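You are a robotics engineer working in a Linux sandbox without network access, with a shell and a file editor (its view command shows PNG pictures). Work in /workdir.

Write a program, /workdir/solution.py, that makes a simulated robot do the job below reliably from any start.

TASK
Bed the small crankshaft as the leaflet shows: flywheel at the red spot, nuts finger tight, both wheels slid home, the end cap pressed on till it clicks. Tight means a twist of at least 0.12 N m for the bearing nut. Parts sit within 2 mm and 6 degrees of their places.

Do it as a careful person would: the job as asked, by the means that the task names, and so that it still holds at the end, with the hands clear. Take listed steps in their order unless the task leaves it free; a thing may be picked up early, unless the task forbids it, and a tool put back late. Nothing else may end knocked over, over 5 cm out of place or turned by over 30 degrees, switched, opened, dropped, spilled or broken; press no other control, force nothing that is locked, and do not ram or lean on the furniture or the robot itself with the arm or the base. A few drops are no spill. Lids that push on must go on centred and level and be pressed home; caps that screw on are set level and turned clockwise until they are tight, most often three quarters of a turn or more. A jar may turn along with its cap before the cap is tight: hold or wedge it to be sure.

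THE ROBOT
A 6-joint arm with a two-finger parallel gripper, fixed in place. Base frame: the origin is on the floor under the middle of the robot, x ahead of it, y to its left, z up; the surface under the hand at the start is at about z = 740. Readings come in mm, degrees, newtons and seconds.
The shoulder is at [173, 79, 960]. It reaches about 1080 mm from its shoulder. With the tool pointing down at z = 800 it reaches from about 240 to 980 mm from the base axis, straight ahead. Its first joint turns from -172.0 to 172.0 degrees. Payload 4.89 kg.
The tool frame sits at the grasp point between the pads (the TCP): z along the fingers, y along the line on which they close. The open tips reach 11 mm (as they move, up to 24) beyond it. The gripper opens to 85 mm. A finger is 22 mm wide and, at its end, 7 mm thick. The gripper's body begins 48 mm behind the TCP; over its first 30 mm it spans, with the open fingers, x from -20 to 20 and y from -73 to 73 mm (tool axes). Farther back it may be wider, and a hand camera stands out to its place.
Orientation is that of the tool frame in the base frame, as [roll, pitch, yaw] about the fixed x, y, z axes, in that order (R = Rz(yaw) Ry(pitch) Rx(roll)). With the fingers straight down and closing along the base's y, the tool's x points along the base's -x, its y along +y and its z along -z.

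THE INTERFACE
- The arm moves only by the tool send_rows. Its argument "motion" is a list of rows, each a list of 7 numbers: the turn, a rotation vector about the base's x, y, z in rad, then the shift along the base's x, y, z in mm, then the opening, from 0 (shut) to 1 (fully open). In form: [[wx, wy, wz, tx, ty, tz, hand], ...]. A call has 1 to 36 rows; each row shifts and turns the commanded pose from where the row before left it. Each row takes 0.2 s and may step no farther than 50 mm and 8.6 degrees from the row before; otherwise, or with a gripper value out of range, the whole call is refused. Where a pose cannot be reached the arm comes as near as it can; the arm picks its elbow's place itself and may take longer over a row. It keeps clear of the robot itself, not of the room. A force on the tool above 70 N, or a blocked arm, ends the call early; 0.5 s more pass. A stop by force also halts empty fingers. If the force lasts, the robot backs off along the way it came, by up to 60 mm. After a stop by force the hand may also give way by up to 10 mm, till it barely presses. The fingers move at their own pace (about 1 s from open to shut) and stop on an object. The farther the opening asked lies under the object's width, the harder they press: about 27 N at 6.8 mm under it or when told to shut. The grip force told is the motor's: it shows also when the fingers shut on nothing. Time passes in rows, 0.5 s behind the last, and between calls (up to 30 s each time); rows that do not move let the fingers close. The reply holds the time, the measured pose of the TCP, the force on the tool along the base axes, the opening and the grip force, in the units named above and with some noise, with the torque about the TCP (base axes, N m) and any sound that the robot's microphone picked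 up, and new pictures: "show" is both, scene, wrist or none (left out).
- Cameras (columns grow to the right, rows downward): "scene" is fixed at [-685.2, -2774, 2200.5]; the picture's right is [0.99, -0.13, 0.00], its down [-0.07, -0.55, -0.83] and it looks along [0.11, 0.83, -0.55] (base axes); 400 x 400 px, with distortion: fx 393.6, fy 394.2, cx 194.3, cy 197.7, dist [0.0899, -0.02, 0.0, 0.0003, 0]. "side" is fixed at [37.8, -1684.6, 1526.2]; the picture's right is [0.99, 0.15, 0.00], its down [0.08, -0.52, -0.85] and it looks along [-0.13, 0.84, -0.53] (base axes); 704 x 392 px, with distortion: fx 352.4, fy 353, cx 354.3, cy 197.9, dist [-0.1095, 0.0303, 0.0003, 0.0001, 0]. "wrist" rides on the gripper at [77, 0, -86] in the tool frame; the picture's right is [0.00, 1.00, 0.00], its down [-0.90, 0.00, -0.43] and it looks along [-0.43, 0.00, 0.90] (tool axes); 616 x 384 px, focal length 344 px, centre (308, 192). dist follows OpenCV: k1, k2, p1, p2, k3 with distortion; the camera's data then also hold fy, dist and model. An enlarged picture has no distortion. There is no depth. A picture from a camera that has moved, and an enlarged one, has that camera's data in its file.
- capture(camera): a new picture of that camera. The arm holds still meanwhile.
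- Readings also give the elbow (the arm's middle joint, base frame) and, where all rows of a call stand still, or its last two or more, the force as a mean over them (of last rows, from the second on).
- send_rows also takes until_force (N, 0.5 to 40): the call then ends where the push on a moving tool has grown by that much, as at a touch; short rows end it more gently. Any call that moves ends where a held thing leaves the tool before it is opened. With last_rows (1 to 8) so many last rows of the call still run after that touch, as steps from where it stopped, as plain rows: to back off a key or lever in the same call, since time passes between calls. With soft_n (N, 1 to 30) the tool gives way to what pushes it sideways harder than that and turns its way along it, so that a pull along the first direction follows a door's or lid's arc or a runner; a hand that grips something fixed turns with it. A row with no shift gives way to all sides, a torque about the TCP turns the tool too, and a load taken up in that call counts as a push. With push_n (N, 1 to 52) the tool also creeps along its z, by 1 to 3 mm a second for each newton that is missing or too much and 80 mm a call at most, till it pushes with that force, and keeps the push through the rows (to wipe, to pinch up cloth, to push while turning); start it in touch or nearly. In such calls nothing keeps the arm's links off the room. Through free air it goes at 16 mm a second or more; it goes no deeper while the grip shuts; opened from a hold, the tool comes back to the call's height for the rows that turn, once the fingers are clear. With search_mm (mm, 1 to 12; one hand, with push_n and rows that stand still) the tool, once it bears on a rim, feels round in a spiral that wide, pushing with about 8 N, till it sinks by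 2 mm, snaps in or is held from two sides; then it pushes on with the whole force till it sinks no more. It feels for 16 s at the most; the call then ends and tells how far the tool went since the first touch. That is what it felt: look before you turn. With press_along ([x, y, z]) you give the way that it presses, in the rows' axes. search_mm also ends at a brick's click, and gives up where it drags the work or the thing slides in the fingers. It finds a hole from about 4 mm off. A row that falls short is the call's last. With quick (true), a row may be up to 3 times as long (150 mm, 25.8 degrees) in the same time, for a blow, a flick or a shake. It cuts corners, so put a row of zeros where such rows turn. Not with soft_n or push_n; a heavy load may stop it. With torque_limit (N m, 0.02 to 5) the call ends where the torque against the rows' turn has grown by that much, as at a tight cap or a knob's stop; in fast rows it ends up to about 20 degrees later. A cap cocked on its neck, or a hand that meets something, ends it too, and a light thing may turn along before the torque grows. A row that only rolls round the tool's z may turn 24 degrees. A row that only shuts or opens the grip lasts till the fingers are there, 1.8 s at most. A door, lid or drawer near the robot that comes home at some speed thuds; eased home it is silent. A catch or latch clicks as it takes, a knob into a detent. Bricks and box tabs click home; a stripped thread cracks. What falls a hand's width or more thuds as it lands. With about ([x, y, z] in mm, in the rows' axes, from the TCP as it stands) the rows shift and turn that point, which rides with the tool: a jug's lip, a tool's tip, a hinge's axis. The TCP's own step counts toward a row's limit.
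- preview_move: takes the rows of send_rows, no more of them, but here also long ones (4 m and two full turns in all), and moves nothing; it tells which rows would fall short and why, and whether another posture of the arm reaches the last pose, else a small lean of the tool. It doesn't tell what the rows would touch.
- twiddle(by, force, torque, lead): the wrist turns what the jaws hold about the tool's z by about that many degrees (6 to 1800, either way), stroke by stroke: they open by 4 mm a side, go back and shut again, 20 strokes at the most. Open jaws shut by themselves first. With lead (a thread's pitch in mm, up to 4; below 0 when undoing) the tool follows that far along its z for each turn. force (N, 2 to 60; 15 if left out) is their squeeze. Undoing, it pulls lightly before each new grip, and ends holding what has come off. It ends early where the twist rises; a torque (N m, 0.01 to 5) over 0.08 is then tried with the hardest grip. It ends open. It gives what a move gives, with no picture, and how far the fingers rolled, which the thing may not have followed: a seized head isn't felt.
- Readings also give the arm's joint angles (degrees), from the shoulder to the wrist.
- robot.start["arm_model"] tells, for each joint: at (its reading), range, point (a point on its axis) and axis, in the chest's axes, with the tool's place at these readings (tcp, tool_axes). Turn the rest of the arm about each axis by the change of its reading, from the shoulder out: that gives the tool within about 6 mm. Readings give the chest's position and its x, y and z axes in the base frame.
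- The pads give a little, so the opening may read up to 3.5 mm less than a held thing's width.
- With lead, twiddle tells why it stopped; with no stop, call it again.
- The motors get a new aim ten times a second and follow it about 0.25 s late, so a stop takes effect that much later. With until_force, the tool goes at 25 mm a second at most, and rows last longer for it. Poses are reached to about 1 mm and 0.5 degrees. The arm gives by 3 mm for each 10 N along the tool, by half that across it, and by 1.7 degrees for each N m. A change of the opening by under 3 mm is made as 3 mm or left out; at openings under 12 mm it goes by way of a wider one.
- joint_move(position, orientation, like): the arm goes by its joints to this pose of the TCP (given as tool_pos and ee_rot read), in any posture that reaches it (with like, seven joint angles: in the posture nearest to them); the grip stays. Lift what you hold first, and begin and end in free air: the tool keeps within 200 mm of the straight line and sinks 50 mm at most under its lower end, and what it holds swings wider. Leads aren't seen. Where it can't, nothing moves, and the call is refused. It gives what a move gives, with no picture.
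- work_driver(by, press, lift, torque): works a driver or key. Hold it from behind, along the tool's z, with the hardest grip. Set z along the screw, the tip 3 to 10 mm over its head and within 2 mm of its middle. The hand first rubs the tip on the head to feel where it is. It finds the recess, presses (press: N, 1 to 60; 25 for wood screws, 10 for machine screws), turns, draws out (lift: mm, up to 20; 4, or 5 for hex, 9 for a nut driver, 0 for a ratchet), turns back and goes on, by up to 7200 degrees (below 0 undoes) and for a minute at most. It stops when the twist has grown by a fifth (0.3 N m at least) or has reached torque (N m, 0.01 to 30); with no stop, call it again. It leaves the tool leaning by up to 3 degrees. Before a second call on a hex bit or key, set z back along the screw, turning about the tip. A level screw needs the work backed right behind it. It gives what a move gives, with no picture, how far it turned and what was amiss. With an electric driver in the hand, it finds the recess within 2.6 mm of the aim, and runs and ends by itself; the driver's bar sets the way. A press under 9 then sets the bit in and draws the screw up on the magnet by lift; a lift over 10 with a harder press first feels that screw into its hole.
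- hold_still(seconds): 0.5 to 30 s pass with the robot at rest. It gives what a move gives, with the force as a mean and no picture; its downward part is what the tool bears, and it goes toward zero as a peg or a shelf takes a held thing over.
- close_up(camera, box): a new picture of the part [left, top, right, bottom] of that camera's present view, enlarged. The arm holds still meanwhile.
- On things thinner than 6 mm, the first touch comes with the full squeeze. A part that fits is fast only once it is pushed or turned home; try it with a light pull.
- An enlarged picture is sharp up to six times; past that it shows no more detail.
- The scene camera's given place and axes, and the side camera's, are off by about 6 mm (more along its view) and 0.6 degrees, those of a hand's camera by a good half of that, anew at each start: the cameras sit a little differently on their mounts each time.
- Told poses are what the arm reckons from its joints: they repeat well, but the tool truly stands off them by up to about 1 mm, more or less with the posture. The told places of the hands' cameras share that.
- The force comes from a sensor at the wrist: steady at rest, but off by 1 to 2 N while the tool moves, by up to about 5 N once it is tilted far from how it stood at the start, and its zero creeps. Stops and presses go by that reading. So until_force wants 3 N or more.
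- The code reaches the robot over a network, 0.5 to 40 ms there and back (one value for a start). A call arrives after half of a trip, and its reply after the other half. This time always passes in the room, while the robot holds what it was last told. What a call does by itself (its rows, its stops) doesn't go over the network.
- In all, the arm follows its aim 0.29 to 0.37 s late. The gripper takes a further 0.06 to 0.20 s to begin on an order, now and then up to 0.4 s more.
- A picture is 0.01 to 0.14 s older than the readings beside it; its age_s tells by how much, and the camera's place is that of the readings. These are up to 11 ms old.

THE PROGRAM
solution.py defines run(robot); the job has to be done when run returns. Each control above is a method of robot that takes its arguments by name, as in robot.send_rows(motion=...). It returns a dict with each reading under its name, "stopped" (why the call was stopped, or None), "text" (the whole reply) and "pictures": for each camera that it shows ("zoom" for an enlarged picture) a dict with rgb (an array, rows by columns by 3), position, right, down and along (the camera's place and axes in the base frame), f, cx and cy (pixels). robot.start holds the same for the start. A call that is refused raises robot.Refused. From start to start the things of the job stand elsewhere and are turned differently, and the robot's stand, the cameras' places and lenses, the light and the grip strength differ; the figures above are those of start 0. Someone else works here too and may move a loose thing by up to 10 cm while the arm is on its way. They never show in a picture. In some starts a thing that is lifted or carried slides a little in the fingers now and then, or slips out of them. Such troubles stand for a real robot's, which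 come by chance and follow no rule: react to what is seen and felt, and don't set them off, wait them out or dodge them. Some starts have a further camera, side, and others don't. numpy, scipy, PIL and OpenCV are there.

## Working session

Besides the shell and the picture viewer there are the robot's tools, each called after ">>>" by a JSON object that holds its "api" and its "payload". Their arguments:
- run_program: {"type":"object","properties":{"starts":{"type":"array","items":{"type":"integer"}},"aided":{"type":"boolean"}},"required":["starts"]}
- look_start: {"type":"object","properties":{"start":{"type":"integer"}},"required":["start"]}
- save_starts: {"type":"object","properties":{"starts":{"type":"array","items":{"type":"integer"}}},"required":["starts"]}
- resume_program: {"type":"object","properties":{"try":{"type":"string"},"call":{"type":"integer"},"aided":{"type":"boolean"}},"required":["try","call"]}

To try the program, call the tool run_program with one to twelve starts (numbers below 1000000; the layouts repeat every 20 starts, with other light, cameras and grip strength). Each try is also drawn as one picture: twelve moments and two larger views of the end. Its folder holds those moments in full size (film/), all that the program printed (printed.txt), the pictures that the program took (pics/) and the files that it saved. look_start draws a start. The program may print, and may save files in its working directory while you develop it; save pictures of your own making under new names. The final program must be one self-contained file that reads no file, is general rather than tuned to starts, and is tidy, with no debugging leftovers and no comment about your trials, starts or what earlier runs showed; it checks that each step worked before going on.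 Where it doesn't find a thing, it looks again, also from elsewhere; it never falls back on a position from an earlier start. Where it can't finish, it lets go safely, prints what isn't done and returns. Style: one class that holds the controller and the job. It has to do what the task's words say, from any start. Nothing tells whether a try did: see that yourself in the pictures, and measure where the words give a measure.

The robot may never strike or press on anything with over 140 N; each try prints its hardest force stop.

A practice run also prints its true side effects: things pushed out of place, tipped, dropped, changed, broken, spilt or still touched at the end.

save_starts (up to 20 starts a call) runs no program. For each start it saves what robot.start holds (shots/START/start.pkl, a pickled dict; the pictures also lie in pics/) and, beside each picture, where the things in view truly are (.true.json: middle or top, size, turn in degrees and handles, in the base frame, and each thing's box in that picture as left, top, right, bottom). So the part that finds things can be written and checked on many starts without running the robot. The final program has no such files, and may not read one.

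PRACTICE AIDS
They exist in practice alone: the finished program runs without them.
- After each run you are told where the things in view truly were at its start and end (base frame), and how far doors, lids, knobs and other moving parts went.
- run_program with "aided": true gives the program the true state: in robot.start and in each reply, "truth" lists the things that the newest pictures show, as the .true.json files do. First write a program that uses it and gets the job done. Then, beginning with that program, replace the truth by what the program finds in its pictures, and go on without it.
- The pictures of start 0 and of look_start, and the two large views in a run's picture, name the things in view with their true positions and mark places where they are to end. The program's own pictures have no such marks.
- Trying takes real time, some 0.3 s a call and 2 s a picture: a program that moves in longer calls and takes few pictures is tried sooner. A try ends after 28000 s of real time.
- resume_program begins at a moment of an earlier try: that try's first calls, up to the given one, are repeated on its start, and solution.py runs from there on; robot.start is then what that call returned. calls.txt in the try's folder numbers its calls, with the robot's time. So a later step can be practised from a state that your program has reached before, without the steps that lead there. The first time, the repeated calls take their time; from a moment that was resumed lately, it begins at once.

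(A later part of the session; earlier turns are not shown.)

```bash
cd /workdir && cat src/d_parts.py src/e_plan.py
```

```text
    # ---- finding the loose parts

    def look_at(self, points, height, best_slant=20):
        """A near picture of these points, from where the fewest of them are hidden."""
        target = points.mean(0)
        points = points[::len(points) // 60 + 1]
        near = [(inv(thing.pose), thing.shape.faces) for thing in self.things if thing is not self.held
                and 1 < norm(thing.pose[:3, 3] - target) < 150 + thing.shape.size]
        options = []
        for yaw, slant, distance in itertools.product(range(0, 360, 30), (20, 5, 35, 50), (200, 250, 320)):
            pose = self.viewpoint(target, distance, yaw + heading(self.base.pose[:2, 0]), slant)
            if reachable(pose):
                eye = carry(pose, self.mount[:3, 3])
                hidden = np.any([screened(carry(back, points), carry(back, eye), faces) for back, faces in near]
                                + [np.zeros(len(points), bool)], axis=0)
                options.append((8 * hidden.mean() + abs(slant - best_slant) / 20 + distance / 100
                                + way_between(self.aim, pose, None)[1] / 200, pose))
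        return self.look_from([pose for _, pose in sorted(options, key=lambda option: option[0])], target, height)

    def recognise(self, view, patch, level):
        """The part that best explains the picture at this patch, if any does."""
        radius = np.clip(norm(np.ptp(patch, axis=0)) / 3.5, 9, 30)
        missing = [kind for kind in RESTS if kind not in STANDS or self.lacks(kind)]
        best, best_merit = None, 3
        for kind in missing:
            for turn, height, period in RESTS[kind]:
                yaws = np.arange(0, period or 1, min(8, 130 / SHAPES[kind].size))
                poses = [frame(*patch.mean(0)[:2], level + height, yaw) @ turn for yaw in yaws]
                for _, pose in sweep([view], SHAPES[kind], poses, radius, 1)[:3]:
                    part = Bag(kind=kind, shape=SHAPES[kind], pose=pose)
                    share = fit([view], part, (3, 3, 0.5, 0, 0, 6), self.things, (1.5, 1.2, 0.8, 0.8))
                    covered = pick_pixels(silhouette(view, [part], 1), project(view, patch)).mean()
                    worth = merit([view], part, self.things) * covered ** 3 if share > 0.55 else 0
                    if worth > best_merit:
                        best, best_merit = part, worth
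        return best

    def map_parts(self, views):
        """Takes a near look at everything on the table that is not yet known."""
        patches = self.patches(views)
        while patches:
            patches.sort(key=lambda patch: -norm(patch.mean(0) - self.aim[:3, 3]))
            patch = patches.pop()
            size = norm(np.ptp(patch, axis=0))
            view = self.look_at(patch, np.clip(size + 45, 75, 170)) if size < 260 else None
            if view is None:
                self.add_pillar('unknown', patch, 40)
            for _ in range(4 if view else 0):
                rest = [each for each in self.patches([view]) if len(each) > 22
                        and norm(each[:, None, :] - patch[::len(patch) // 40 + 1], axis=2).min() < 5]
                if not rest:
                    break
                part = self.recognise(view, max(rest, key=len), self.table)
                if part:
                    self.add(part.kind, part.shape, part.pose)
                else:
                    self.add_pillar('unknown', max(rest, key=len), 30)

    def lacks(self, kind):
        return sum(thing.kind == kind for thing in self.things) < COUNTS[kind]

    def find_again(self, kind, point):
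        self.look_round(point)
        if self.lacks(kind):
            self.remap(self.survey_views())

    def look_round(self, point):
        """Brings the map up to date round a place where something may have been moved or dropped."""
        point, views = np.r_[point[:2], self.table], []
        self.set_opening(85)
        for turn in (-50, 50):
            views.append(self.look_from(self.viewpoint(point, distance, heading(point) + turn * share, slant)
                                        for share in (1, 0.5) for distance in (380, 330) for slant in (15, 28, 0, -15)))
        self.remap([view for view in views if view])

    def remap(self, views):
        """Forgets the loose things that have gone from these pictures, and finds those that are new."""
        loose = [thing for thing in self.things if thing.kind in (*TWINS, 'unknown')]
        for thing in [thing for thing in loose if not thing.fitted and not thing.stand]:
            seen = bare = 0
            for view in views:
                others = [other for other in self.things if other is not thing] + view.hand
                spot = silhouette(view, [thing]) & ~silhouette(view, others)
                seen, bare = seen + spot.sum(), bare + (spot & ~foreground(view, self.table_tint)).sum()
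            if seen > 100 and (bare > 0.7 * seen or thing.kind == 'unknown'):
                self.forget(thing)
        self.map_parts(views)

    # ---- choosing a grip

    def way_off(self, part, tool):
        """The direction in which a part is taken away."""
        return -tool[:3, 2] if part.way_off is None else part.way_off

    def grips(self, part):
        """Ways to close on the part as it lies: cost, tool pose, width and the opening to come with."""
        known = set()
        for grip, twin, side in itertools.product(GRIPS[part.kind], TWINS[part.kind], SIDES):
            across, spot = side * (part.pose @ twin)[:3, :3] @ grip.axis, carry(part.pose @ twin, grip.point)
            name = tuple(np.round(np.r_[across, spot, grip.depth, grip.width], 2))
            if abs(across[2]) > (0.13 if len(TWINS[part.kind]) > 20 else 0.45) or name in known:
                continue
            known.add(name)
            down = unit(across * across[2] - Z)
            upright, face = frame(*spot), carry(part.pose @ twin, grip.face)
            upright[:3, :3] = np.c_[np.cross(across, down), across, down]
            for lean in np.arange(-60, 61, 7.5):
                leaning = upright @ frame(pitch=lean) @ frame(z=grip.depth - tip_length(grip.width))
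                lift = max(0, self.table + 1.5 - lowest(leaning, hand_boxes(grip.width)))
                if lift > 9 or not reachable(leaning):
                    continue
                blind = max(0, -leaning[:3, 0] @ self.way_off(part, leaning))
                again = sum(norm(way_between(leaning, other, None)) < 12 for other in self.failed)
                for aside in (0, -4, 4, -8, 8):
                    tool = moved(leaning, lift * Z + aside * upright[:3, 0])
                    firmness = purchase(carry(inv(tool), face), grip.width)
                    effort = grip.cost + strain(leaning) + 3 * blind + 1.5 * again + abs(aside) / 3
                    for margin, more in ((12, 0), (8, 1.2), (5, 3)) if firmness > 1.3 else ():
                        yield effort + more + max(0, 3 - firmness), tool, grip.width, min(grip.width + margin, 85)

    def gap_for(self, part, tool, width, opening, cloud):
        """How far the hand stays clear of the cloud, as it comes to the part and goes away with it."""
        hover, least = tool @ frame(z=-HOVER), 4.0
        way_in = [tool @ frame(z=-back) for back in (0, 8, 18, 35)] + [moved(hover, up * Z) for up in (0, 30, 60)]
        way_out = [moved(tool, far * self.way_off(part, tool)) for far in (0, 6, 14, 24, 36)]
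        for pose, each in [(pose, opening) for pose in way_in] + [(pose, width) for pose in way_out]:
            least = min(least, arm_gap(pose, hand_boxes(each), cloud, self.table))
            if least < 0.8:
                return 0.0
        own, box = carry(part.pose, part.shape.skin), box_round(part, frame())
        scrape = min(box_distance(carry(inv(pose), own), hand_boxes(opening)) for pose in way_in)
        if scrape < 1 or not reachable(hover, 2):
            return 0.0
        gaps = [box_distance(carry(inv(pose @ inv(tool) @ part.pose), cloud), box) for pose in way_out]
        return least if part.way_off is not None or min(gaps) > min(gaps[0], 1.5) - 1 else 0.0

    def berth(self, in_hand, width, goals, cloud, most_lean, way=-Z, entry=10.0, slack=0.0):
        """The best tool pose that brings a part so held to one of the goals, if there is one.

        A grip is chosen with no slack, so that there is some to give once the part is in the hand.
        """
        tools = [goal @ inv(in_hand) for goal in goals]
        tools = [tool for tool in tools if lean_of(tool) < most_lean + 10 * slack and reachable(tool, 8 - 6 * slack)
                 and reachable(moved(tool, -(entry + 12) * way), 2 - 2 * slack)]
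        for tool in sorted(tools, key=strain):
            poses = [(moved(tool, -far * way), width) for far in np.arange(0, entry + 13, 9)]
            poses += [(tool @ frame(z=-back), width + RELEASE) for back in (0, 10, 25, 45)]
            if all(self.room(pose, hand_boxes(each), cloud) > 0.7 - 2 * slack for pose, each in poses):
                return tool
        return None

    def berth_on_base(self, step, in_hand, width, base_pose, cloud, slack=0.0):
        """The tool pose at which a part so held is let go on the base."""
        goal = base_pose @ moved(step.place, -step.early * step.way)
        if step.kind == 'nut' and norm(in_hand[:2, 3]) > 1 + slack:
            return None
        return self.berth(in_hand, width, [goal @ twin for twin in step.twins], cloud, step.most_lean,
                          base_pose[:3, :3] @ step.way, step.entry - step.early, slack)

    def open_spots(self, part):
        """A few free spots, apart from each other, that are handy and have room round them; and what is near each."""
        tree, options = KDTree(self.cloud(self.base.pose[:3, 3], 900, [part])[:, :2]), []
        for spot in self.free_spots:
            gap = tree.query(spot[:2])[0]
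            if gap > 45 + part.shape.size:
                awkward = abs(norm((spot - SHOULDER)[:2]) - 480) - 2 * min(gap, 110 + part.shape.size)
                options.append((awkward + norm(spot - part.pose[:3, 3]) / 4, spot))
        spots = []
        for _, spot in sorted(options, key=lambda option: option[0]):
            if len(spots) < 5 and all(norm(spot - other) > 100 for other in spots):
                spots.append(spot)
        return [(spot, self.cloud(spot, 400, [part])) for spot in spots]

    def can_tip(self, step, part, pose):
        """Whether the part, if it lay so, could be gripped for the next quarter turn that it needs."""
        turns = quarter_turns(step, pose)
        rests = [rest[0] @ twin for rest in RESTS[part.kind] for twin in TWINS[part.kind]
                 if quarter_turns(step, rest[0]) < turns]
        ghost = Bag(kind=part.kind, shape=part.shape, pose=pose, way_off=None)
        cloud = self.cloud(pose[:3, 3], 400, [part])
        return not turns or any(
            min(lean_of(rest @ inv(pose) @ tool) for rest in rests) < 48 and self.gap_for(ghost, tool, width, opening, cloud)
            for _, tool, width, opening in self.grips(ghost) if lean_of(tool) > 40 and opening > min(width + 10, 84))

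    def table_berths(self, step, part, turns, most_lean):
        """A function that finds a tool pose at which to put the part down so that it needs so many quarter turns."""
        rests = [(turn, height) for turn, height, _ in RESTS[part.kind] if quarter_turns(step, turn) == turns]
        spots, tippable = self.open_spots(part), {}

        def find(in_hand, width, slack=0.0):
            for (k, (turn, height)), fall in itertools.product(enumerate(rests), (0.5, 4) if turns else (0.5,)):
                twins = [twin for twin in TWINS[part.kind]
                         if lean_of(turn @ twin @ inv(in_hand)) < most_lean + 10 * slack]
                twins = sorted(twins, key=lambda twin: lean_of(turn @ twin @ inv(in_hand)))[:2]
                low = [lowest(frame(z=height + fall) @ turn @ twin @ inv(in_hand), hand_boxes(width)) for twin in twins]
                for spot, cloud in spots if max(low, default=-9) > 0.7 - 2 * slack else ():
                    tools = []
                    for yaw in range(0, 360, 45):
                        rest = frame(*spot + height * Z, yaw) @ turn
                        tool = self.berth(in_hand, width, [moved(rest, fall * Z) @ twin for twin in twins], cloud,
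                                          most_lean, slack=slack)
                        tools += [(strain(tool), (*spot, yaw, k), rest, tool)] if tool is not None else []
                    for _, name, rest, tool in sorted(tools, key=lambda each: each[0]):
                        if name not in tippable:
                            tippable[name] = self.can_tip(step, part, rest)
                        if tippable[name]:
                            return tool
            return None
        return find

    def choose_grip(self, part, berth_for):
        """The easiest grip on the part for which berth_for(in_hand, width) finds a pose to let it go at."""
        cloud, best, berths = self.cloud(part.pose[:3, 3], 400, [part]), None, {}
        for cost, tool, width, opening in sorted(self.grips(part), key=lambda option: option[0]):
            if best and cost >= best.cost:
                break
            in_hand, name = inv(tool) @ part.pose, tool.tobytes()
            gap = berths.get(name, True) and self.gap_for(part, tool, width, opening, cloud)
            if gap and not (best and cost + 4 / gap - 1 >= best.cost):
                berths[name] = name in berths or berth_for(in_hand, width) is not None
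                if berths[name]:
                    best = Bag(part=part, cost=cost + 4 / gap - 1, in_hand=in_hand, width=width, opening=opening)
        return best

    def plan(self, step):
        """A grip that brings a part to its place, or else to a free spot and nearer to its way up.

        With the second kind comes the function that finds the tool pose at that spot.
        """
        parts = [thing for thing in self.things if thing.kind == step.kind and not thing.fitted]
        cloud = self.cloud(carry(self.base.pose, step.place[:3, 3]), 400, parts)
        on_base = lambda in_hand, width: self.berth_on_base(step, in_hand, width, self.base.pose, cloud)
        for turns in sorted({quarter_turns(step, part.pose) for part in parts}):
            group = [part for part in parts if quarter_turns(step, part.pose) == turns]
            for fewer, most_lean in [(None, None)] * (turns < 2) + [(1, 48)] * (turns > 0) + [(0, 62), (1, 62)]:
                options = []
                for part in group:
                    aside = None if fewer is None else self.table_berths(step, part, turns - fewer, most_lean)
                    grip = self.choose_grip(part, aside or on_base)
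                    options += [(grip, aside)] if grip else []
                if options:
                    return min(options, key=lambda option: option[0].cost
                               + norm((option[0].part.pose - self.base.pose)[:3, 3]) / 1000)
        return None, None
```

```bash
cd /workdir && cat src/f_work.py; cat dev/x3.py dev/rec.py dev/build.sh dev/ed.py
```

```text
    # ---- taking and letting go

    def still_there(self, part):
        """Looks for the part from where the hand is, and corrects its pose."""
        view = self.picture(part.pose[:3, 3], np.clip(2.6 * part.shape.size, 70, 190))
        others = [thing for thing in self.things if thing is not part]
        if part.stand:
            both = Bag(shape=joined(part.shape, part.stand.shape), pose=part.pose)
            fit([view], both, (1.5, 1.5, 0.3, 0, 0, 0.5), [thing for thing in others if thing is not part.stand],
                (2, 1.2, 0.8, 0.8))
            along = np.abs(both.pose[:3, 1])
            seen = best_fit([view], part.shape, [both.pose], 0.2 + np.r_[along, 0, 0, 0], others, (1.2, 0.8))
        else:
            turned = [placed(frame(yaw=yaw) @ part.pose, part.pose[:3, 3]) for yaw in range(-16, 17, 4)]
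            guesses = [part.pose] + [pose for _, pose in sweep([view], part.shape, turned, 12, 1)[:2]]
            seen = best_fit([view], part.shape, guesses, (1.5, 1.5, 0.3, 0, 0, 3), others)
        if seen.share > 0.55:
            part.pose = seen.pose
        return seen.share > 0.55

    def take(self, grip):
        """Tries to pick the part up."""
        part, planned = grip.part, grip.part.pose @ inv(grip.in_hand)
        self.set_opening(grip.opening)
        self.failed.append(planned)
        if not self.travel(planned @ frame(z=-HOVER)):
            return
        if not self.still_there(part):
            self.lose(part, part.pose[:3, 3])
            return
        tool = part.pose @ inv(grip.in_hand)
        if norm(way_between(planned, tool, None)) > 4:
            self.failed.pop()
            return
        self.reach(tool @ frame(z=-32), 0.8)
        if self.move(tool, step=5, settle=2, until_force=8):
            self.set_opening(0)
            if -4 < self.reading['width'] - grip.width < 3.2:
                off = (inv(self.tool()) @ part.pose - grip.in_hand)[:3, 3] * (1, 0, 1)
                part.in_hand, part.width, self.held = moved(grip.in_hand, off), grip.width, part
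                self.shift((HOVER if part.way_off is None else 36) * self.way_off(part, tool), step=12)
                part.stand = part.way_off = None
                self.failed.pop()
                return
            self.set_opening(grip.opening)
        self.move(tool @ frame(z=-HOVER))
        if not self.still_there(part):
            self.lose(part, part.pose[:3, 3])

    def let_go(self, way=-Z):
        """Takes the push along that way off the part, opens, and draws the hand back."""
        part, self.held = self.held, None
        pushed = (self.aim - self.tool())[:3, 3] @ way
        if pushed > 1:
            self.shift(-pushed * way, settle=1)
        part.pose = self.tool() @ part.in_hand
        self.set_opening(part.width + RELEASE)
        self.move(self.aim @ frame(z=-45), step=15)

    def see_held(self):
        """Finds how far the part has slid down in the fingers, or swung round between them."""
        part, tool = self.held, self.tool()
        pose, pivot = tool @ part.in_hand, frame(z=tip_length(part.width) - 5)
        view = self.picture(pose[:3, 3], np.clip(2.8 * part.shape.size, 55, 150))
        aside = unit(np.cross(tool[:3, 1], Z))
        down = np.cross(aside, tool[:3, 1])
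        swings = (0,) if part.kind == 'nut' else range(-30, 31, 3)
        swung = [tool @ pivot @ frame(pitch=swing) @ inv(pivot) @ part.in_hand for swing in swings]
        guesses = (sweep([view], part.shape, swung, 10, 0.5, (down, 0 * X))[:3]
                   + sweep([view], part.shape, [pose], 10, 0.5, (down, 0 * X))
                   + sweep([view], part.shape, swung, 8, 1, (down, aside))[:2])
        options = []
        for guess in [pose] + [guess for _, guess in guesses]:
            seen = best_fit([view], part.shape, [guess], (0.3, 0.2, 1, 0.1, 0.4, 0.1), (), (1.5, 1.2, 0.8, 0.6),
                            np.c_[aside, tool[:3, 1], down])
            slide = (seen.pose - pose)[:3, 3]
            doubt = (min(0.09, 0.02 * norm(turn_between(pose, seen.pose))) + min(0.12, 0.04 * abs(slide @ aside))
                     + 0.005 * norm(slide))
            options.append((seen.share - doubt, seen.pose))
        part.in_hand = inv(tool) @ max(options, key=lambda option: option[0])[1]

    def put_aside(self, berth_for):
        """Puts the part in the hand down on a free spot, at the tool pose that berth_for gives."""
        part = self.held
        self.travel(self.raised(self.aim, self.table + 120))
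        if not self.held:
            return
        self.see_held()
        tool = berth_for(part.in_hand, part.width, slack=1)
        if tool is None or not self.travel(moved(tool, 15 * Z)):
            self.set_down()
        elif self.held:
            self.move(moved(tool, -1.2 * Z), step=3, settle=1, until_force=5)
            if self.held:
                self.let_go()
                part.pose = at_rest(part.kind, tool @ part.in_hand, self.table)

    def set_down(self):
        """Lowers whatever is in the hand onto a free spot, just as it hangs, and lets it go."""
        part = self.held
        for spot, cloud in self.open_spots(part) if part else ():
            tool = moved(self.aim, spot - carry(self.aim, part.in_hand[:3, 3]))
            tool = moved(tool, Z * (self.table + 12 - lowest(tool, self.bulk())))
            if reachable(tool) and self.room(tool, self.bulk(), cloud) > 5 and self.travel(tool) and self.held:
                self.shift(-25 * Z, step=2.5, settle=1, until_force=5)
                if self.held:
                    self.let_go()
                    self.lose(part, spot)
            if not self.held:
                return

    def fetch(self, step):
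        """Gets a part for the step into the hand, held so that it can go to its place."""
        for _ in range(20):
            if self.astray:
                astray, self.astray = self.astray, None
                self.find_again(*astray)
            grip, berth_for = self.plan(step)
            if grip is None:
                break
            self.take(grip)
            if self.held and berth_for:
                self.put_aside(berth_for)
            if self.held:
                return
        raise RuntimeError(f'no {step.kind} could be picked up')

    # ---- putting on

    def way_on(self, step):
        return self.base.pose[:3, :3] @ step.way

    def base_in_view(self, view):
        """The base's pose as this picture shows it, which takes up the arm's error hereabouts."""
        others = [thing for thing in self.things if thing.fitted]
        others += [Bag(shape=self.held.shape, pose=view.tool @ self.held.in_hand)] if self.held else []
        seen = best_fit([view], self.base.shape, [self.base.pose], (0.6, 0.6, 0.4, 0, 0, 0.1), others)
        return seen.pose if seen.share > 0.5 else self.base.pose

    def offer(self, step):
        """Brings the part before its place and looks; gives the tool pose at which it is on, if there is one."""
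        part, place = self.held, carry(self.base.pose, step.place[:3, 3])
        cloud = self.cloud(place, 400)
        tool = self.berth_on_base(step, part.in_hand, part.width, self.base.pose, cloud, slack=1)
        if tool is None or not self.travel(moved(tool, -(step.entry - step.early + 16) * self.way_on(step))):
            return None
        if not self.held:
            return None
        self.see_held()
        base_pose = self.base_in_view(self.picture(place, 150))
        cloud = carry(base_pose @ inv(self.base.pose), cloud)
        return self.berth_on_base(step, part.in_hand, part.width, base_pose, cloud, slack=1)

    def slide_on(self, step, tool):
        """Brings the part to the tool pose along the step's way, and feels about where it catches."""
        way, entry = self.way_on(step), step.entry - step.early
        self.reach(moved(tool, -(entry + 3) * way), 0.3, 10)
        for attempt in range(5):
            short = (tool - self.tool())[:3, 3] @ way
            if not self.held or attempt and short < (1.5 if step.kind == 'pinion' else 3.5):
                return bool(self.held)
            if attempt in (1, 3):
                self.send([[0.0] * 6 + [self.opening / 85]] * 5, push_n=10 + 4 * attempt, press_along=way.tolist(),
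                          search_mm=3)
                self.aim = self.tool()
                self.mind_the_grip(self.aim)
            elif attempt < 4:
                self.shift((short + (1.5 if step.early else 5)) * way, step=2.5, settle=2, until_force=10)
        self.move(moved(tool, -(entry + 16) * way), step=5)
        return False

    def tighten(self):
        """Runs the nut down its stud; tells whether it got finger tight."""
        self.held = None
        for _ in range(6):
            self.reading = self.robot.twiddle(by=1800, force=15, torque=NUT_TORQUE, lead=NUT_PITCH)
            if self.reading['stopped']:
                break
        tight = 'torque asked' in str(self.reading['stopped'])
        self.aim, self.opening = self.tool(), self.reading['width']
        self.shift(45 * Z, step=15)
        return tight

    def clicked(self):
        return 'snap' in self.heard or 'click' in self.heard

    def press_cap(self, way):
        """Presses the cap on, a little harder each time, till it clicks."""
        for _ in range(16):
            if self.clicked() or -np.array(self.reading['ft_force']) @ way > 50:
                break
            self.shift(2 * way, settle=2)

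    def push_home(self, step, force):
        """Pushes a wheel or the cap along the shaft, with a fingertip on either side of the shaft's end."""
        way, half = self.way_on(step), -(SHAPES[step.kind].corners @ step.way).min()
        self.set_opening({'flywheel': 16, 'pinion': 14, 'end cap': 4}[step.kind])
        tool = frame(*step.place[:3, 3] - (half + 10.5) * step.way, heading(step.way), -15) @ DOWN
        start = moved(self.base.pose @ tool @ frame(z=5 - tip_length(self.opening)), -17 * way)
        if self.travel(start):
            self.shift((21 + force / 2) * way, step=2.5, settle=2, until_force=force)
            if step.kind == 'end cap':
                self.press_cap(way)
            self.move(start)

    def inspect(self, step, part):
        """Looks at the part on the base, and tells by how much it is short of its place; None if it is not there."""
        upright, way = step.way[2] != 0, self.way_on(step)
        others = [thing for thing in self.things if thing is not part]
        part.pose = self.base.pose @ step.place
        for slant in (45, 15) if upright else (5, 35):
            view = self.look_at(carry(part.pose, part.shape.skin), 120, slant)
            if view:
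                place = self.base_in_view(view) @ step.place
                poses = [moved(place, -short * way) @ frame(yaw=yaw) for short in np.arange(-1, step.entry, 1.5)
                         for yaw in (range(0, 60, 6) if step.kind == 'nut' else (0,))]
                seen = best_fit([view], part.shape, [pose for _, pose in sweep([view], part.shape, poses, 0.5, 0.5)[:3]],
                                np.r_[0.3 + 2 * np.abs(step.way), 1, 1, 3 if upright else 1], others, axes=place)
                if seen.share > 0.55:
                    short = (place - seen.pose)[:3, 3] @ way
                    part.pose = moved(placed(seen.pose, part.pose[:3, 3]), -short * way)
                    return short
        return None

    def seat(self, step):
        """Finishes the step once the part is on, and checks it; tells whether the part is home."""
        part, way, firm = self.held, self.way_on(step), True
        if step.kind == 'nut':
            firm = self.tighten()
        else:
            if step.kind == 'end cap':
                self.press_cap(way)
            self.let_go(way)
        if step.kind == 'flywheel':
            self.push_home(step, 8)
        short = self.inspect(step, part)
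        for force in (12, 20, 30) if step.kind in WAYS_ON else ():
            if short is not None and (short > 1.3 or step.kind == 'end cap' and not self.clicked()):
                self.push_home(step, force)
                short = self.inspect(step, part)
        if short is None:
            self.lose(part, part.pose[:3, 3])
        elif step.kind == 'nut' and short < 6 and (short > 2 or not firm):
            raise RuntimeError('a nut would not run down tight')
        else:
            part.fitted, part.way_off = short < 2, -way
        return part.fitted

    def install(self, step):
        """Fetches a part and puts it in its place; tries again, with a new grip if need be, where that fails."""
        misses = 0
        for _ in range(12):
            if not self.held:
                self.fetch(step)
                misses = 0
            self.heard = ''
            tool = self.offer(step)
            if tool is not None and self.slide_on(step, tool):
                if self.seat(step):
                    return
            elif self.held:
                misses += 1
                if tool is None or misses > 1:
                    self.put_aside(self.table_berths(step, self.held, 0, 62))
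        raise RuntimeError(f'the {step.kind} would not go on')

    def work(self):
        self.base = self.find_base()
        self.things.append(self.base)
        if not self.calibrate():
            raise RuntimeError('the base could not be measured')
        views = self.survey_views()
        self.map_fixtures(views)
        self.map_parts(views)
        for step in STEPS:
            self.install(step)
        self.travel(self.raised(self.aim, self.table + 300))


_log = open('log.txt', 'w')
import warnings; warnings.simplefilter('ignore')
def _show(T): return np.r_[T[:3,3], Rotation.from_matrix(T[:3,:3]).as_euler('xyz', degrees=True)[::-1]].round(1).tolist()
def _L(s, *a): print(f"[{s.robot._n}]", *a, file=_log, flush=True)
def _wrap(name):
    f = getattr(CrankshaftFitter, name)
    def g(s, *a, **k):
        before = s.held.in_hand.copy() if s.held else None
        p0 = a[0].pose.copy() if name == 'still_there' else None
        old = list(s.things); n0 = s.robot._n
        if name in ('install', 'find_again'): _pk.dump({k: v for k, v in s.__dict__.items() if k not in ('robot', 'reading')}, open(f'state{n0}.pk', 'wb'))
        r = f(s, *a, **k)
        B = inv(s.base.pose)
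        if name == 'plan': _L(s, '== plan', a[0].kind, r[0] and (_show(B @ r[0].part.pose), 'cost %.1f' % r[0].cost, 'in_hand', _show(r[0].in_hand), r[0].opening), 'ASIDE' if r[1] else '')
        elif name == 'still_there': _L(s, name, r, _show(inv(p0) @ a[0].pose))
        elif name == 'see_held': _L(s, name, (s.held.in_hand - before)[:3,3].round(1), turn_between(before, s.held.in_hand).round(1), 'w', s.reading['width'])
        elif name == 'base_in_view': _L(s, name, _show(B @ r)[:4])
        elif name == 'slide_on': _L(s, name, r, 'off', (B[:3,:3] @ (s.tool() - a[1])[:3,3]).round(1), 'F', (B[:3,:3] @ s.reading['ft_force']).round(0), 'calls', s.robot._n - n0, str(s.reading['stopped'])[:50])
        elif name == 'inspect': _L(s, name, r if r is None else 'short %.1f' % r, _show(B @ a[1].pose))
        elif name == 'lose': _L(s, '!! lose', a[0].kind, carry(B, a[1]).round(), 'DROP' if before is not None else 'not held')
        elif name in ('remap', 'map_parts', 'search_on'): _L(s, name, [(t.kind[:4], _show(B @ t.pose)) for t in s.things if not any(t is o for o in old)])
        elif name == 'install': pass
        elif name == 'offer': _L(s, name, r is not None and _show(B @ r))
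        else: _L(s, name, r, str(s.reading['stopped'] or '')[:40], s.heard[-12:], _show(B @ s.tool())[:3])
        return r
    setattr(CrankshaftFitter, name, g)
for _n in 'install find_again plan still_there take see_held base_in_view offer slide_on tighten push_home press_cap inspect put_aside set_down map_parts search_on drag lose'.split():
    if hasattr(CrankshaftFitter, _n): _wrap(_n)


def _report(s):
    t = open('log.txt').read()
    print('drops', t.count('DROP'), 'moved', t.count('not held'), 'plans', t.count('== plan'), 'offerF', t.count('offer False'), 'slideF', t.count('slide_on False'))
    _pk.dump((s.mount, [(t.kind, t.pose, None, t.shape.solids) for t in s.things]), open('map.pk', 'wb'))
    if 'truth' in s.robot.start and s.base:
        s.look_from(s.viewpoint(carry(s.base.pose, (0, 0, 60)), 380, heading(s.base.pose[:2, 3]), k) for k in (20, 35, 5))


def run(robot):
    s = CrankshaftFitter(robot)
    try:
        s.work()
    except RuntimeError as trouble:
        print('NOT DONE:', trouble)
    else:
        print('done')
    finally:
        _report(s)


# ---- development recorder
import pickle as _pk, io as _io, traceback as _tb
class _Rec:
    def __init__(s, robot):
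        s._r = robot; s.start = robot.start; s.Refused = robot.Refused; s._f = open('rec.pkl', 'wb'); s._n = 0
        s._dump('start', {}, robot.start)
    def _dump(s, name, kw, r):
        r = dict(r)
        r['pictures'] = {k: {**p, 'rgb': cv2.imencode('.png', p['rgb'])[1].tobytes()} for k, p in (r.get('pictures') or {}).items() if k in ('wrist', 'zoom')}
        _pk.dump((name, kw, r), s._f); s._f.flush()
    def __getattr__(s, name):
        def call(**kw):
            r = getattr(s._r, name)(**kw); s._n += 1; s._dump(name, kw, r); return r
        return call
_run = run
def run(robot):
    try: _run(_Rec(robot))
    except Exception: print('CRASH', _tb.format_exc()[-1500:])
#!/bin/bash
cd /workdir; cat src/[a-z]_*.py > dev/core.py; cat dev/core.py $1 dev/rec.py > solution.py; python -c "import ast;ast.parse(open('solution.py').read())"
import os; os.chdir('/workdir')
def sub(p,a,b,c=1):
    s=open(p).read(); assert a in s,(p,a); open(p,'w').write(s.replace(a,b,c))
def between(p,a,b,new):
    s=open(p).read(); i=s.index(a); j=s.index(b,i) if b else len(s); open(p,'w').write(s[:i]+new+s[j:])
A,B,C,D,E,F=['src/'+n+'.py' for n in 'a_geom b_arm c_map d_parts e_plan f_work'.split()]
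```

```bash
cd /workdir && sed -n 285,395p src/a_geom.py; cat dev/rp.py dev/pics.py dev/calls.py; ls runs | tail -15; ls runs/023_start82 | head -30
```

```text
def leaflet_shape(width):
    """A board that leans back from its front edge, which lies along y."""
    profile = [(-1, 0), (-1, 7), (148, 268), (156, 268), (195, 0)]
    return shape([np.array([(x, side * width / 2, z) for x, z in profile for side in SIDES])], spacing=5)


def pillar_shape(points, height):
    """Something unknown that covers these points of the table."""
    corners = np.vstack([points[:, :2] + (dx, dy) for dx in SIDES for dy in SIDES])
    corners = corners[ConvexHull(corners).vertices]
    return shape([np.array([(*c, z) for c in corners for z in (0, height)])], spacing=3 if height < 50 else 12)


def joined(a, b):
    return Bag(edges=np.vstack([a.edges, b.edges]), rods=a.rods + b.rods, faces=a.faces + b.faces,
               size=max(a.size, b.size))


SHAPES = {
    'base': base_shape(), 'half bearing': bearing_shape(), 'keep': keep_shape(), 'nut': nut_shape(),
    'oiler': oiler_shape(), 'crankshaft': crankshaft_shape(), 'flywheel': flywheel_shape(),
    'end cap': cap_shape(), 'pinion': pinion_shape(), 'rack': rack_shape(),
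}
STANDS = {    # what the part waits on, and the height of the part's axis there
    'crankshaft': (cradle_shape(), 44.0),
    'flywheel': (stand_shape((13, 37), (-5, 13), -61, 13), 61.0),
    'end cap': (stand_shape((11, 35), (0, 11), -44, 12), 44.0),
    'pinion': (stand_shape((-37, -13), (-13, 5), -44, 12), 44.0),
}
RESTS = {    # how a part can lie: its turn, the height of its middle, and the yaw after which it looks the same
    'half bearing': [(frame(), 9, 180), (frame(pitch=180), 9, 180), (frame(pitch=90), 16.5, 360),
                     (frame(roll=90), 14, 360)],
    'keep': [(frame(), 5, 180), (frame(roll=90), 11, 180)],
    'nut': [(frame(), 5.5, 60), (frame(roll=90) @ frame(yaw=30), 8.5, 360)],
    'oiler': [(frame(), 14, 0), (frame(roll=88), 7.1, 360), (frame(roll=180), 14, 0)],
    'crankshaft': [(frame(pitch=84.8), 14, 360), (frame(pitch=-84.8), 14, 360)],
    'flywheel': [(frame(), 50, 180), (frame(roll=90), 12, 0)],
    'end cap': [(frame(), 11, 360), (frame(roll=90), 10, 0), (frame(roll=-90), 10, 0)],
    'pinion': [(frame(), 17.5, 360), (frame(roll=90), 12, 0), (frame(roll=-90), 12, 0)],
}


def turns_about(axis, count):
    return [nudge(np.r_[0, 0, 0, axis * 360 * k / count]) for k in range(count)]


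def hold(axis, width, face, point=(0, 0, 0), depth=0.0, cost=0.0):
    """A grip: the closing axis, the width, the faces that the pads press on (as the corners of a flat
    box midway between them), a point between the pads, how far the tips go past it, and a cost."""
    spans = [np.linspace(low, high, int((high - low) / 1.5) + 1) for low, high in zip(*face)]
    return Bag(axis=axis, width=width, face=block(*spans), point=point, depth=depth, cost=cost)


TWINS = {    # the turns that leave a part as it was
    'half bearing': turns_about(Z, 2), 'keep': [a @ b for a in turns_about(X, 2) for b in turns_about(Z, 2)],
    'nut': turns_about(Z, 6), 'oiler': turns_about(Z, 24), 'crankshaft': [frame()], 'flywheel': [frame()],
    'end cap': turns_about(Y, 24), 'pinion': turns_about(Y, 24),
}
GRIPS = {
    'half bearing': [hold(Y, 28, ((-16, 0, -9), (16, 0, 9)), depth=depth, cost=cost)
                     for depth, cost in ((6, 0), (2, 0.2), (-2, 0.4))]
    + [hold(X, 33, ((0, 12, -9), (0, 14, 9)), 7 * Y, depth, cost) for depth, cost in ((6, 5), (0, 6))],
    'keep': [hold(Y, 22, ((-35, 0, -5), (35, 0, 5)), x * X, 3, x / 12) for x in (0, 14, 26)]
    + [hold(X, 78, ((0, -7, -5), (0, 7, 5)), depth=3, cost=6),
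       hold(Z, 10, ((-35, -11, 0), (35, 11, 0)), depth=3, cost=2)],
    'nut': [hold(X, 17, ((0, -4.5, -5.5), (0, 4.5, 5.5)), depth=depth, cost=cost) for depth, cost in ((3.5, 0), (0, 2))]
    + [hold(Y, 19.5, ((-3, 0, -5.5), (3, 0, 5.5)), depth=3.5, cost=2.5),
       hold(Z, 11, ((-7, -7, 0), (7, 7, 0)), depth=3.5, cost=3)],
    'oiler': [hold(Y, 15, ((0, 0, -5), (0, 0, 14)), z * Z, 1, z / 4) for z in (0, 6)]
    + [hold(Z, 28, ((-3, -3, 0), (3, 3, 0)), depth=4, cost=5)],
    'crankshaft': [hold(X, 28, ((0, -18, 0), (0, 18, 0)), depth=9),
                   hold(Y, 36, ((-10, 0, -32), (10, 0, -8)), -21 * Z, 8, 3)],
    'flywheel': [hold(Y, 16, ((-18, 0, 42), (18, 0, 48)), 46 * Z, 16)],
    'end cap': [hold(X, 22, ((0, -6, 0), (0, 10, 0)), -3 * Y, 7),
                hold(Y, 20, ((-6, 0, -6), (6, 0, 6)), depth=5, cost=4)],
    'pinion': [hold(X, 20, ((0, 0, 0), (0, 12, 0)), 13 * Y, 7), hold(X, 34, ((0, -12, 0), (0, 0, 0)), -2 * Y, 7, 2),
               hold(Y, 24, ((-8, 0, -8), (8, 0, 8)), depth=6, cost=4)],
}
WAYS_ON = {'flywheel': Y, 'end cap': Y, 'pinion': -Y}    # all else goes on downwards


def step(kind, place, entry, early=0.0):
    """A part's place on the base, how far before it the two first meet, and how far before it the hand lets go."""
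    return Bag(kind=kind, place=place, way=WAYS_ON.get(kind, -Z), entry=entry, early=early,
               twins=turns_about(Y, 36) if kind == 'crankshaft' else TWINS[kind],
               most_lean={'nut': 3, 'half bearing': 25, 'keep': 32}.get(kind, 48))


STEPS = [
    *(step('half bearing', frame(0, side * PEDESTAL_Y, SHAFT_Z - 9), 36) for side in SIDES),
    step('crankshaft', frame(0, 0, SHAFT_Z), 26),
    *(step('half bearing', frame(0, side * PEDESTAL_Y, SHAFT_Z + 9, pitch=180), 18) for side in SIDES),
    *(step('keep', frame(0, side * PEDESTAL_Y, PEDESTAL_TOP + 5), 18.5) for side in SIDES),
    *(step('nut', frame(x * STUD_X, y * PEDESTAL_Y, PEDESTAL_TOP + 15.5), 8.5, 7)
      for x, y in ((-1, -1), (1, 1), (1, -1), (-1, 1))),
    *(step('oiler', frame(0, side * PEDESTAL_Y, PEDESTAL_TOP + 15), 9) for side in SIDES),
    step('flywheel', frame(0, -80, SHAFT_Z), 36, 10),
    step('end cap', frame(0, -103, SHAFT_Z), 11),
    step('pinion', frame(0, 80, SHAFT_Z), 30),
]
COUNTS = Counter(each.kind for each in STEPS)


def quarter_turns(step, pose):
    """By how many quarter turns a part that lies so has to be tipped over for this step."""
    upward = max((step.place @ twin)[2, :3] @ pose[2, :3] for twin in step.twins)
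    return int(upward < 0.7) + int(upward < -0.7)


import sys,pickle,time,glob,os
_src=''.join(open(f).read() for f in sorted(glob.glob('/workdir/src/[a-z]_*.py')))
_f=f'/tmp/core_{os.getpid()}.py'; open(_f,'w').write(_src); exec(compile(_src,_f,'exec'))
np.set_printoptions(precision=2,suppress=True,linewidth=170)
def recs(run):
    out=[]
    with open(glob.glob(f'/workdir/runs/*{run}/rec.pkl')[-1] if '/' not in run else run,'rb') as f:
        while True:
            try: out.append(pickle.load(f))
            except EOFError: return out
def dec(r):
    r=dict(r); r['pictures']={k:{**p,'rgb':cv2.imdecode(np.frombuffer(p['rgb'],np.uint8),1)} for k,p in r['pictures'].items()}; return r
class Fake:
    Refused=KeyError
    def __init__(s,run): s.R=recs(run); s.start=dec(s.R[0][2]); s.i=0
    def __getattr__(s,name):
        def call(**kw):
            s.i+=1
            if s.i>=len(s.R): raise EOFError('end of record')
            assert s.R[s.i][0]==name,(s.i,name,s.R[s.i][0]); return dec(s.R[s.i][2])
        return call
def allviews(s,R):
    """call number -> view, with the fitter's present mount"""
    out={}; keep=s.reading
    for i,(n,kw,r) in enumerate(R):
        if 'tool_pos' in r: s.reading=r
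        if i and r['pictures']: v=s.view_of(list(dec(r)['pictures'].values())[0]); v.w=s.reading['width']; out[i]=v
    s.reading=keep
    return out
def draw(v,things,others=(),k=1,col=(0,0,255)):
    im=cv2.resize(np.uint8(v.image),None,fx=k,fy=k)
    for t in things:
        o,px,n=visible_edges(v,t,others)
        for p in px: cv2.circle(im,tuple((((p+.5)*k-.5)*16).astype(int)),12,col,-1,cv2.LINE_AA,4)
    return im
def sheet(ims,f,cols=3):
    ims=list(ims)
    while len(ims)%cols: ims.append(ims[0]*0)
    cv2.imwrite(f,np.vstack([np.hstack(ims[i:i+cols]) for i in range(0,len(ims),cols)])[...,::-1])
def show(T): return np.r_[T[:3,3],Rotation.from_matrix(T[:3,:3]).as_euler('xyz',degrees=True)[::-1]]
RUNS=[os.path.basename(f) for f in sorted(glob.glob('/workdir/runs/01[456]_*'),key=lambda f:int(f.split('start')[1])%20)]
def loadmap(run):
    f=Fake(run); s=CrankshaftFitter(f); s.mount,T=pickle.load(open(f'/workdir/runs/{run}/map.pk','rb'))
    for kind,pose,part,solids in T:
        t=s.add(kind,STANDS[part][0] if kind=='stand' else SHAPES[kind] if kind in SHAPES else shape(solids,spacing=3 if kind=='unknown' else 5 if kind=='leaflet' else 12),pose)
        if kind in STANDS: t.way_off=-pose[:3,:3]@WAYS_ON.get(kind,-Z)
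    s.base=s.things[0]; s.table=s.base.pose[2,3]; s.f=f
    s.free_spots=[carry(s.base.pose,(x,y,0)) for x in range(-300,200,24) for y in range(-440,520,24)]
    return s
def nearest_view(V,t):
    return min(V,key=lambda v:norm(project(v,t.pose[:3,3])-np.array(v.image.shape[1::-1])/2))
def crop(im,v,t,k=1,r=110):
    c=((project(v,t.pose[:3,3])+.5)*k).astype(int); p=cv2.copyMakeBorder(im,r,r,r,r,cv2.BORDER_CONSTANT); return p[c[1]:c[1]+2*r,c[0]:c[0]+2*r]
from rp import *
ims=[]
for a in sys.argv[2:]:
    run,ns=a.split(':'); R=recs(run)
    for n in ns.split(','):
        im=list(dec(R[int(n)][2])['pictures'].values())[0]['rgb'].copy(); im=cv2.resize(im,(616,384)); cv2.putText(im,f'{run} {n}',(5,15),0,.5,(0,255,255)); ims.append(im)
sheet(ims,'/workdir/dev/a.png',int(sys.argv[1]))
from rp import *
R=recs(sys.argv[1])
for i in range(int(sys.argv[2]),int(sys.argv[3])+1):
    n,kw,r=R[i]
    m=np.array(kw['motion']) if 'motion' in kw else None
    print(i,n,'' if m is None else f"{len(m)}r sum{m[:,3:6].sum(0).round(1)} turn{np.degrees(m[:,:3].sum(0)).round()} h{m[-1,6]*85:.0f}",{k:v for k,v in kw.items() if k not in('motion','camera')} or '',*(r.get(k) for k in('tool_pos','ft_force','width','gripper_force','heard','stopped') if r.get(k) is not None))
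021_start78
021_start79
022_start64
023_start80
023_start81
023_start82
023_start84
023_start87
023_start88
023_start89
023_start91
023_start93
023_start96
023_start97
023_start99
calls.txt
film
film.png
log.txt
map.pk
pics
printed.txt
rec.pkl
solution.py
state108.pk
state130.pk
state150.pk
state173.pk
state192.pk
state215.pk
state239.pk
state261.pk
state64.pk
state84.pk
```

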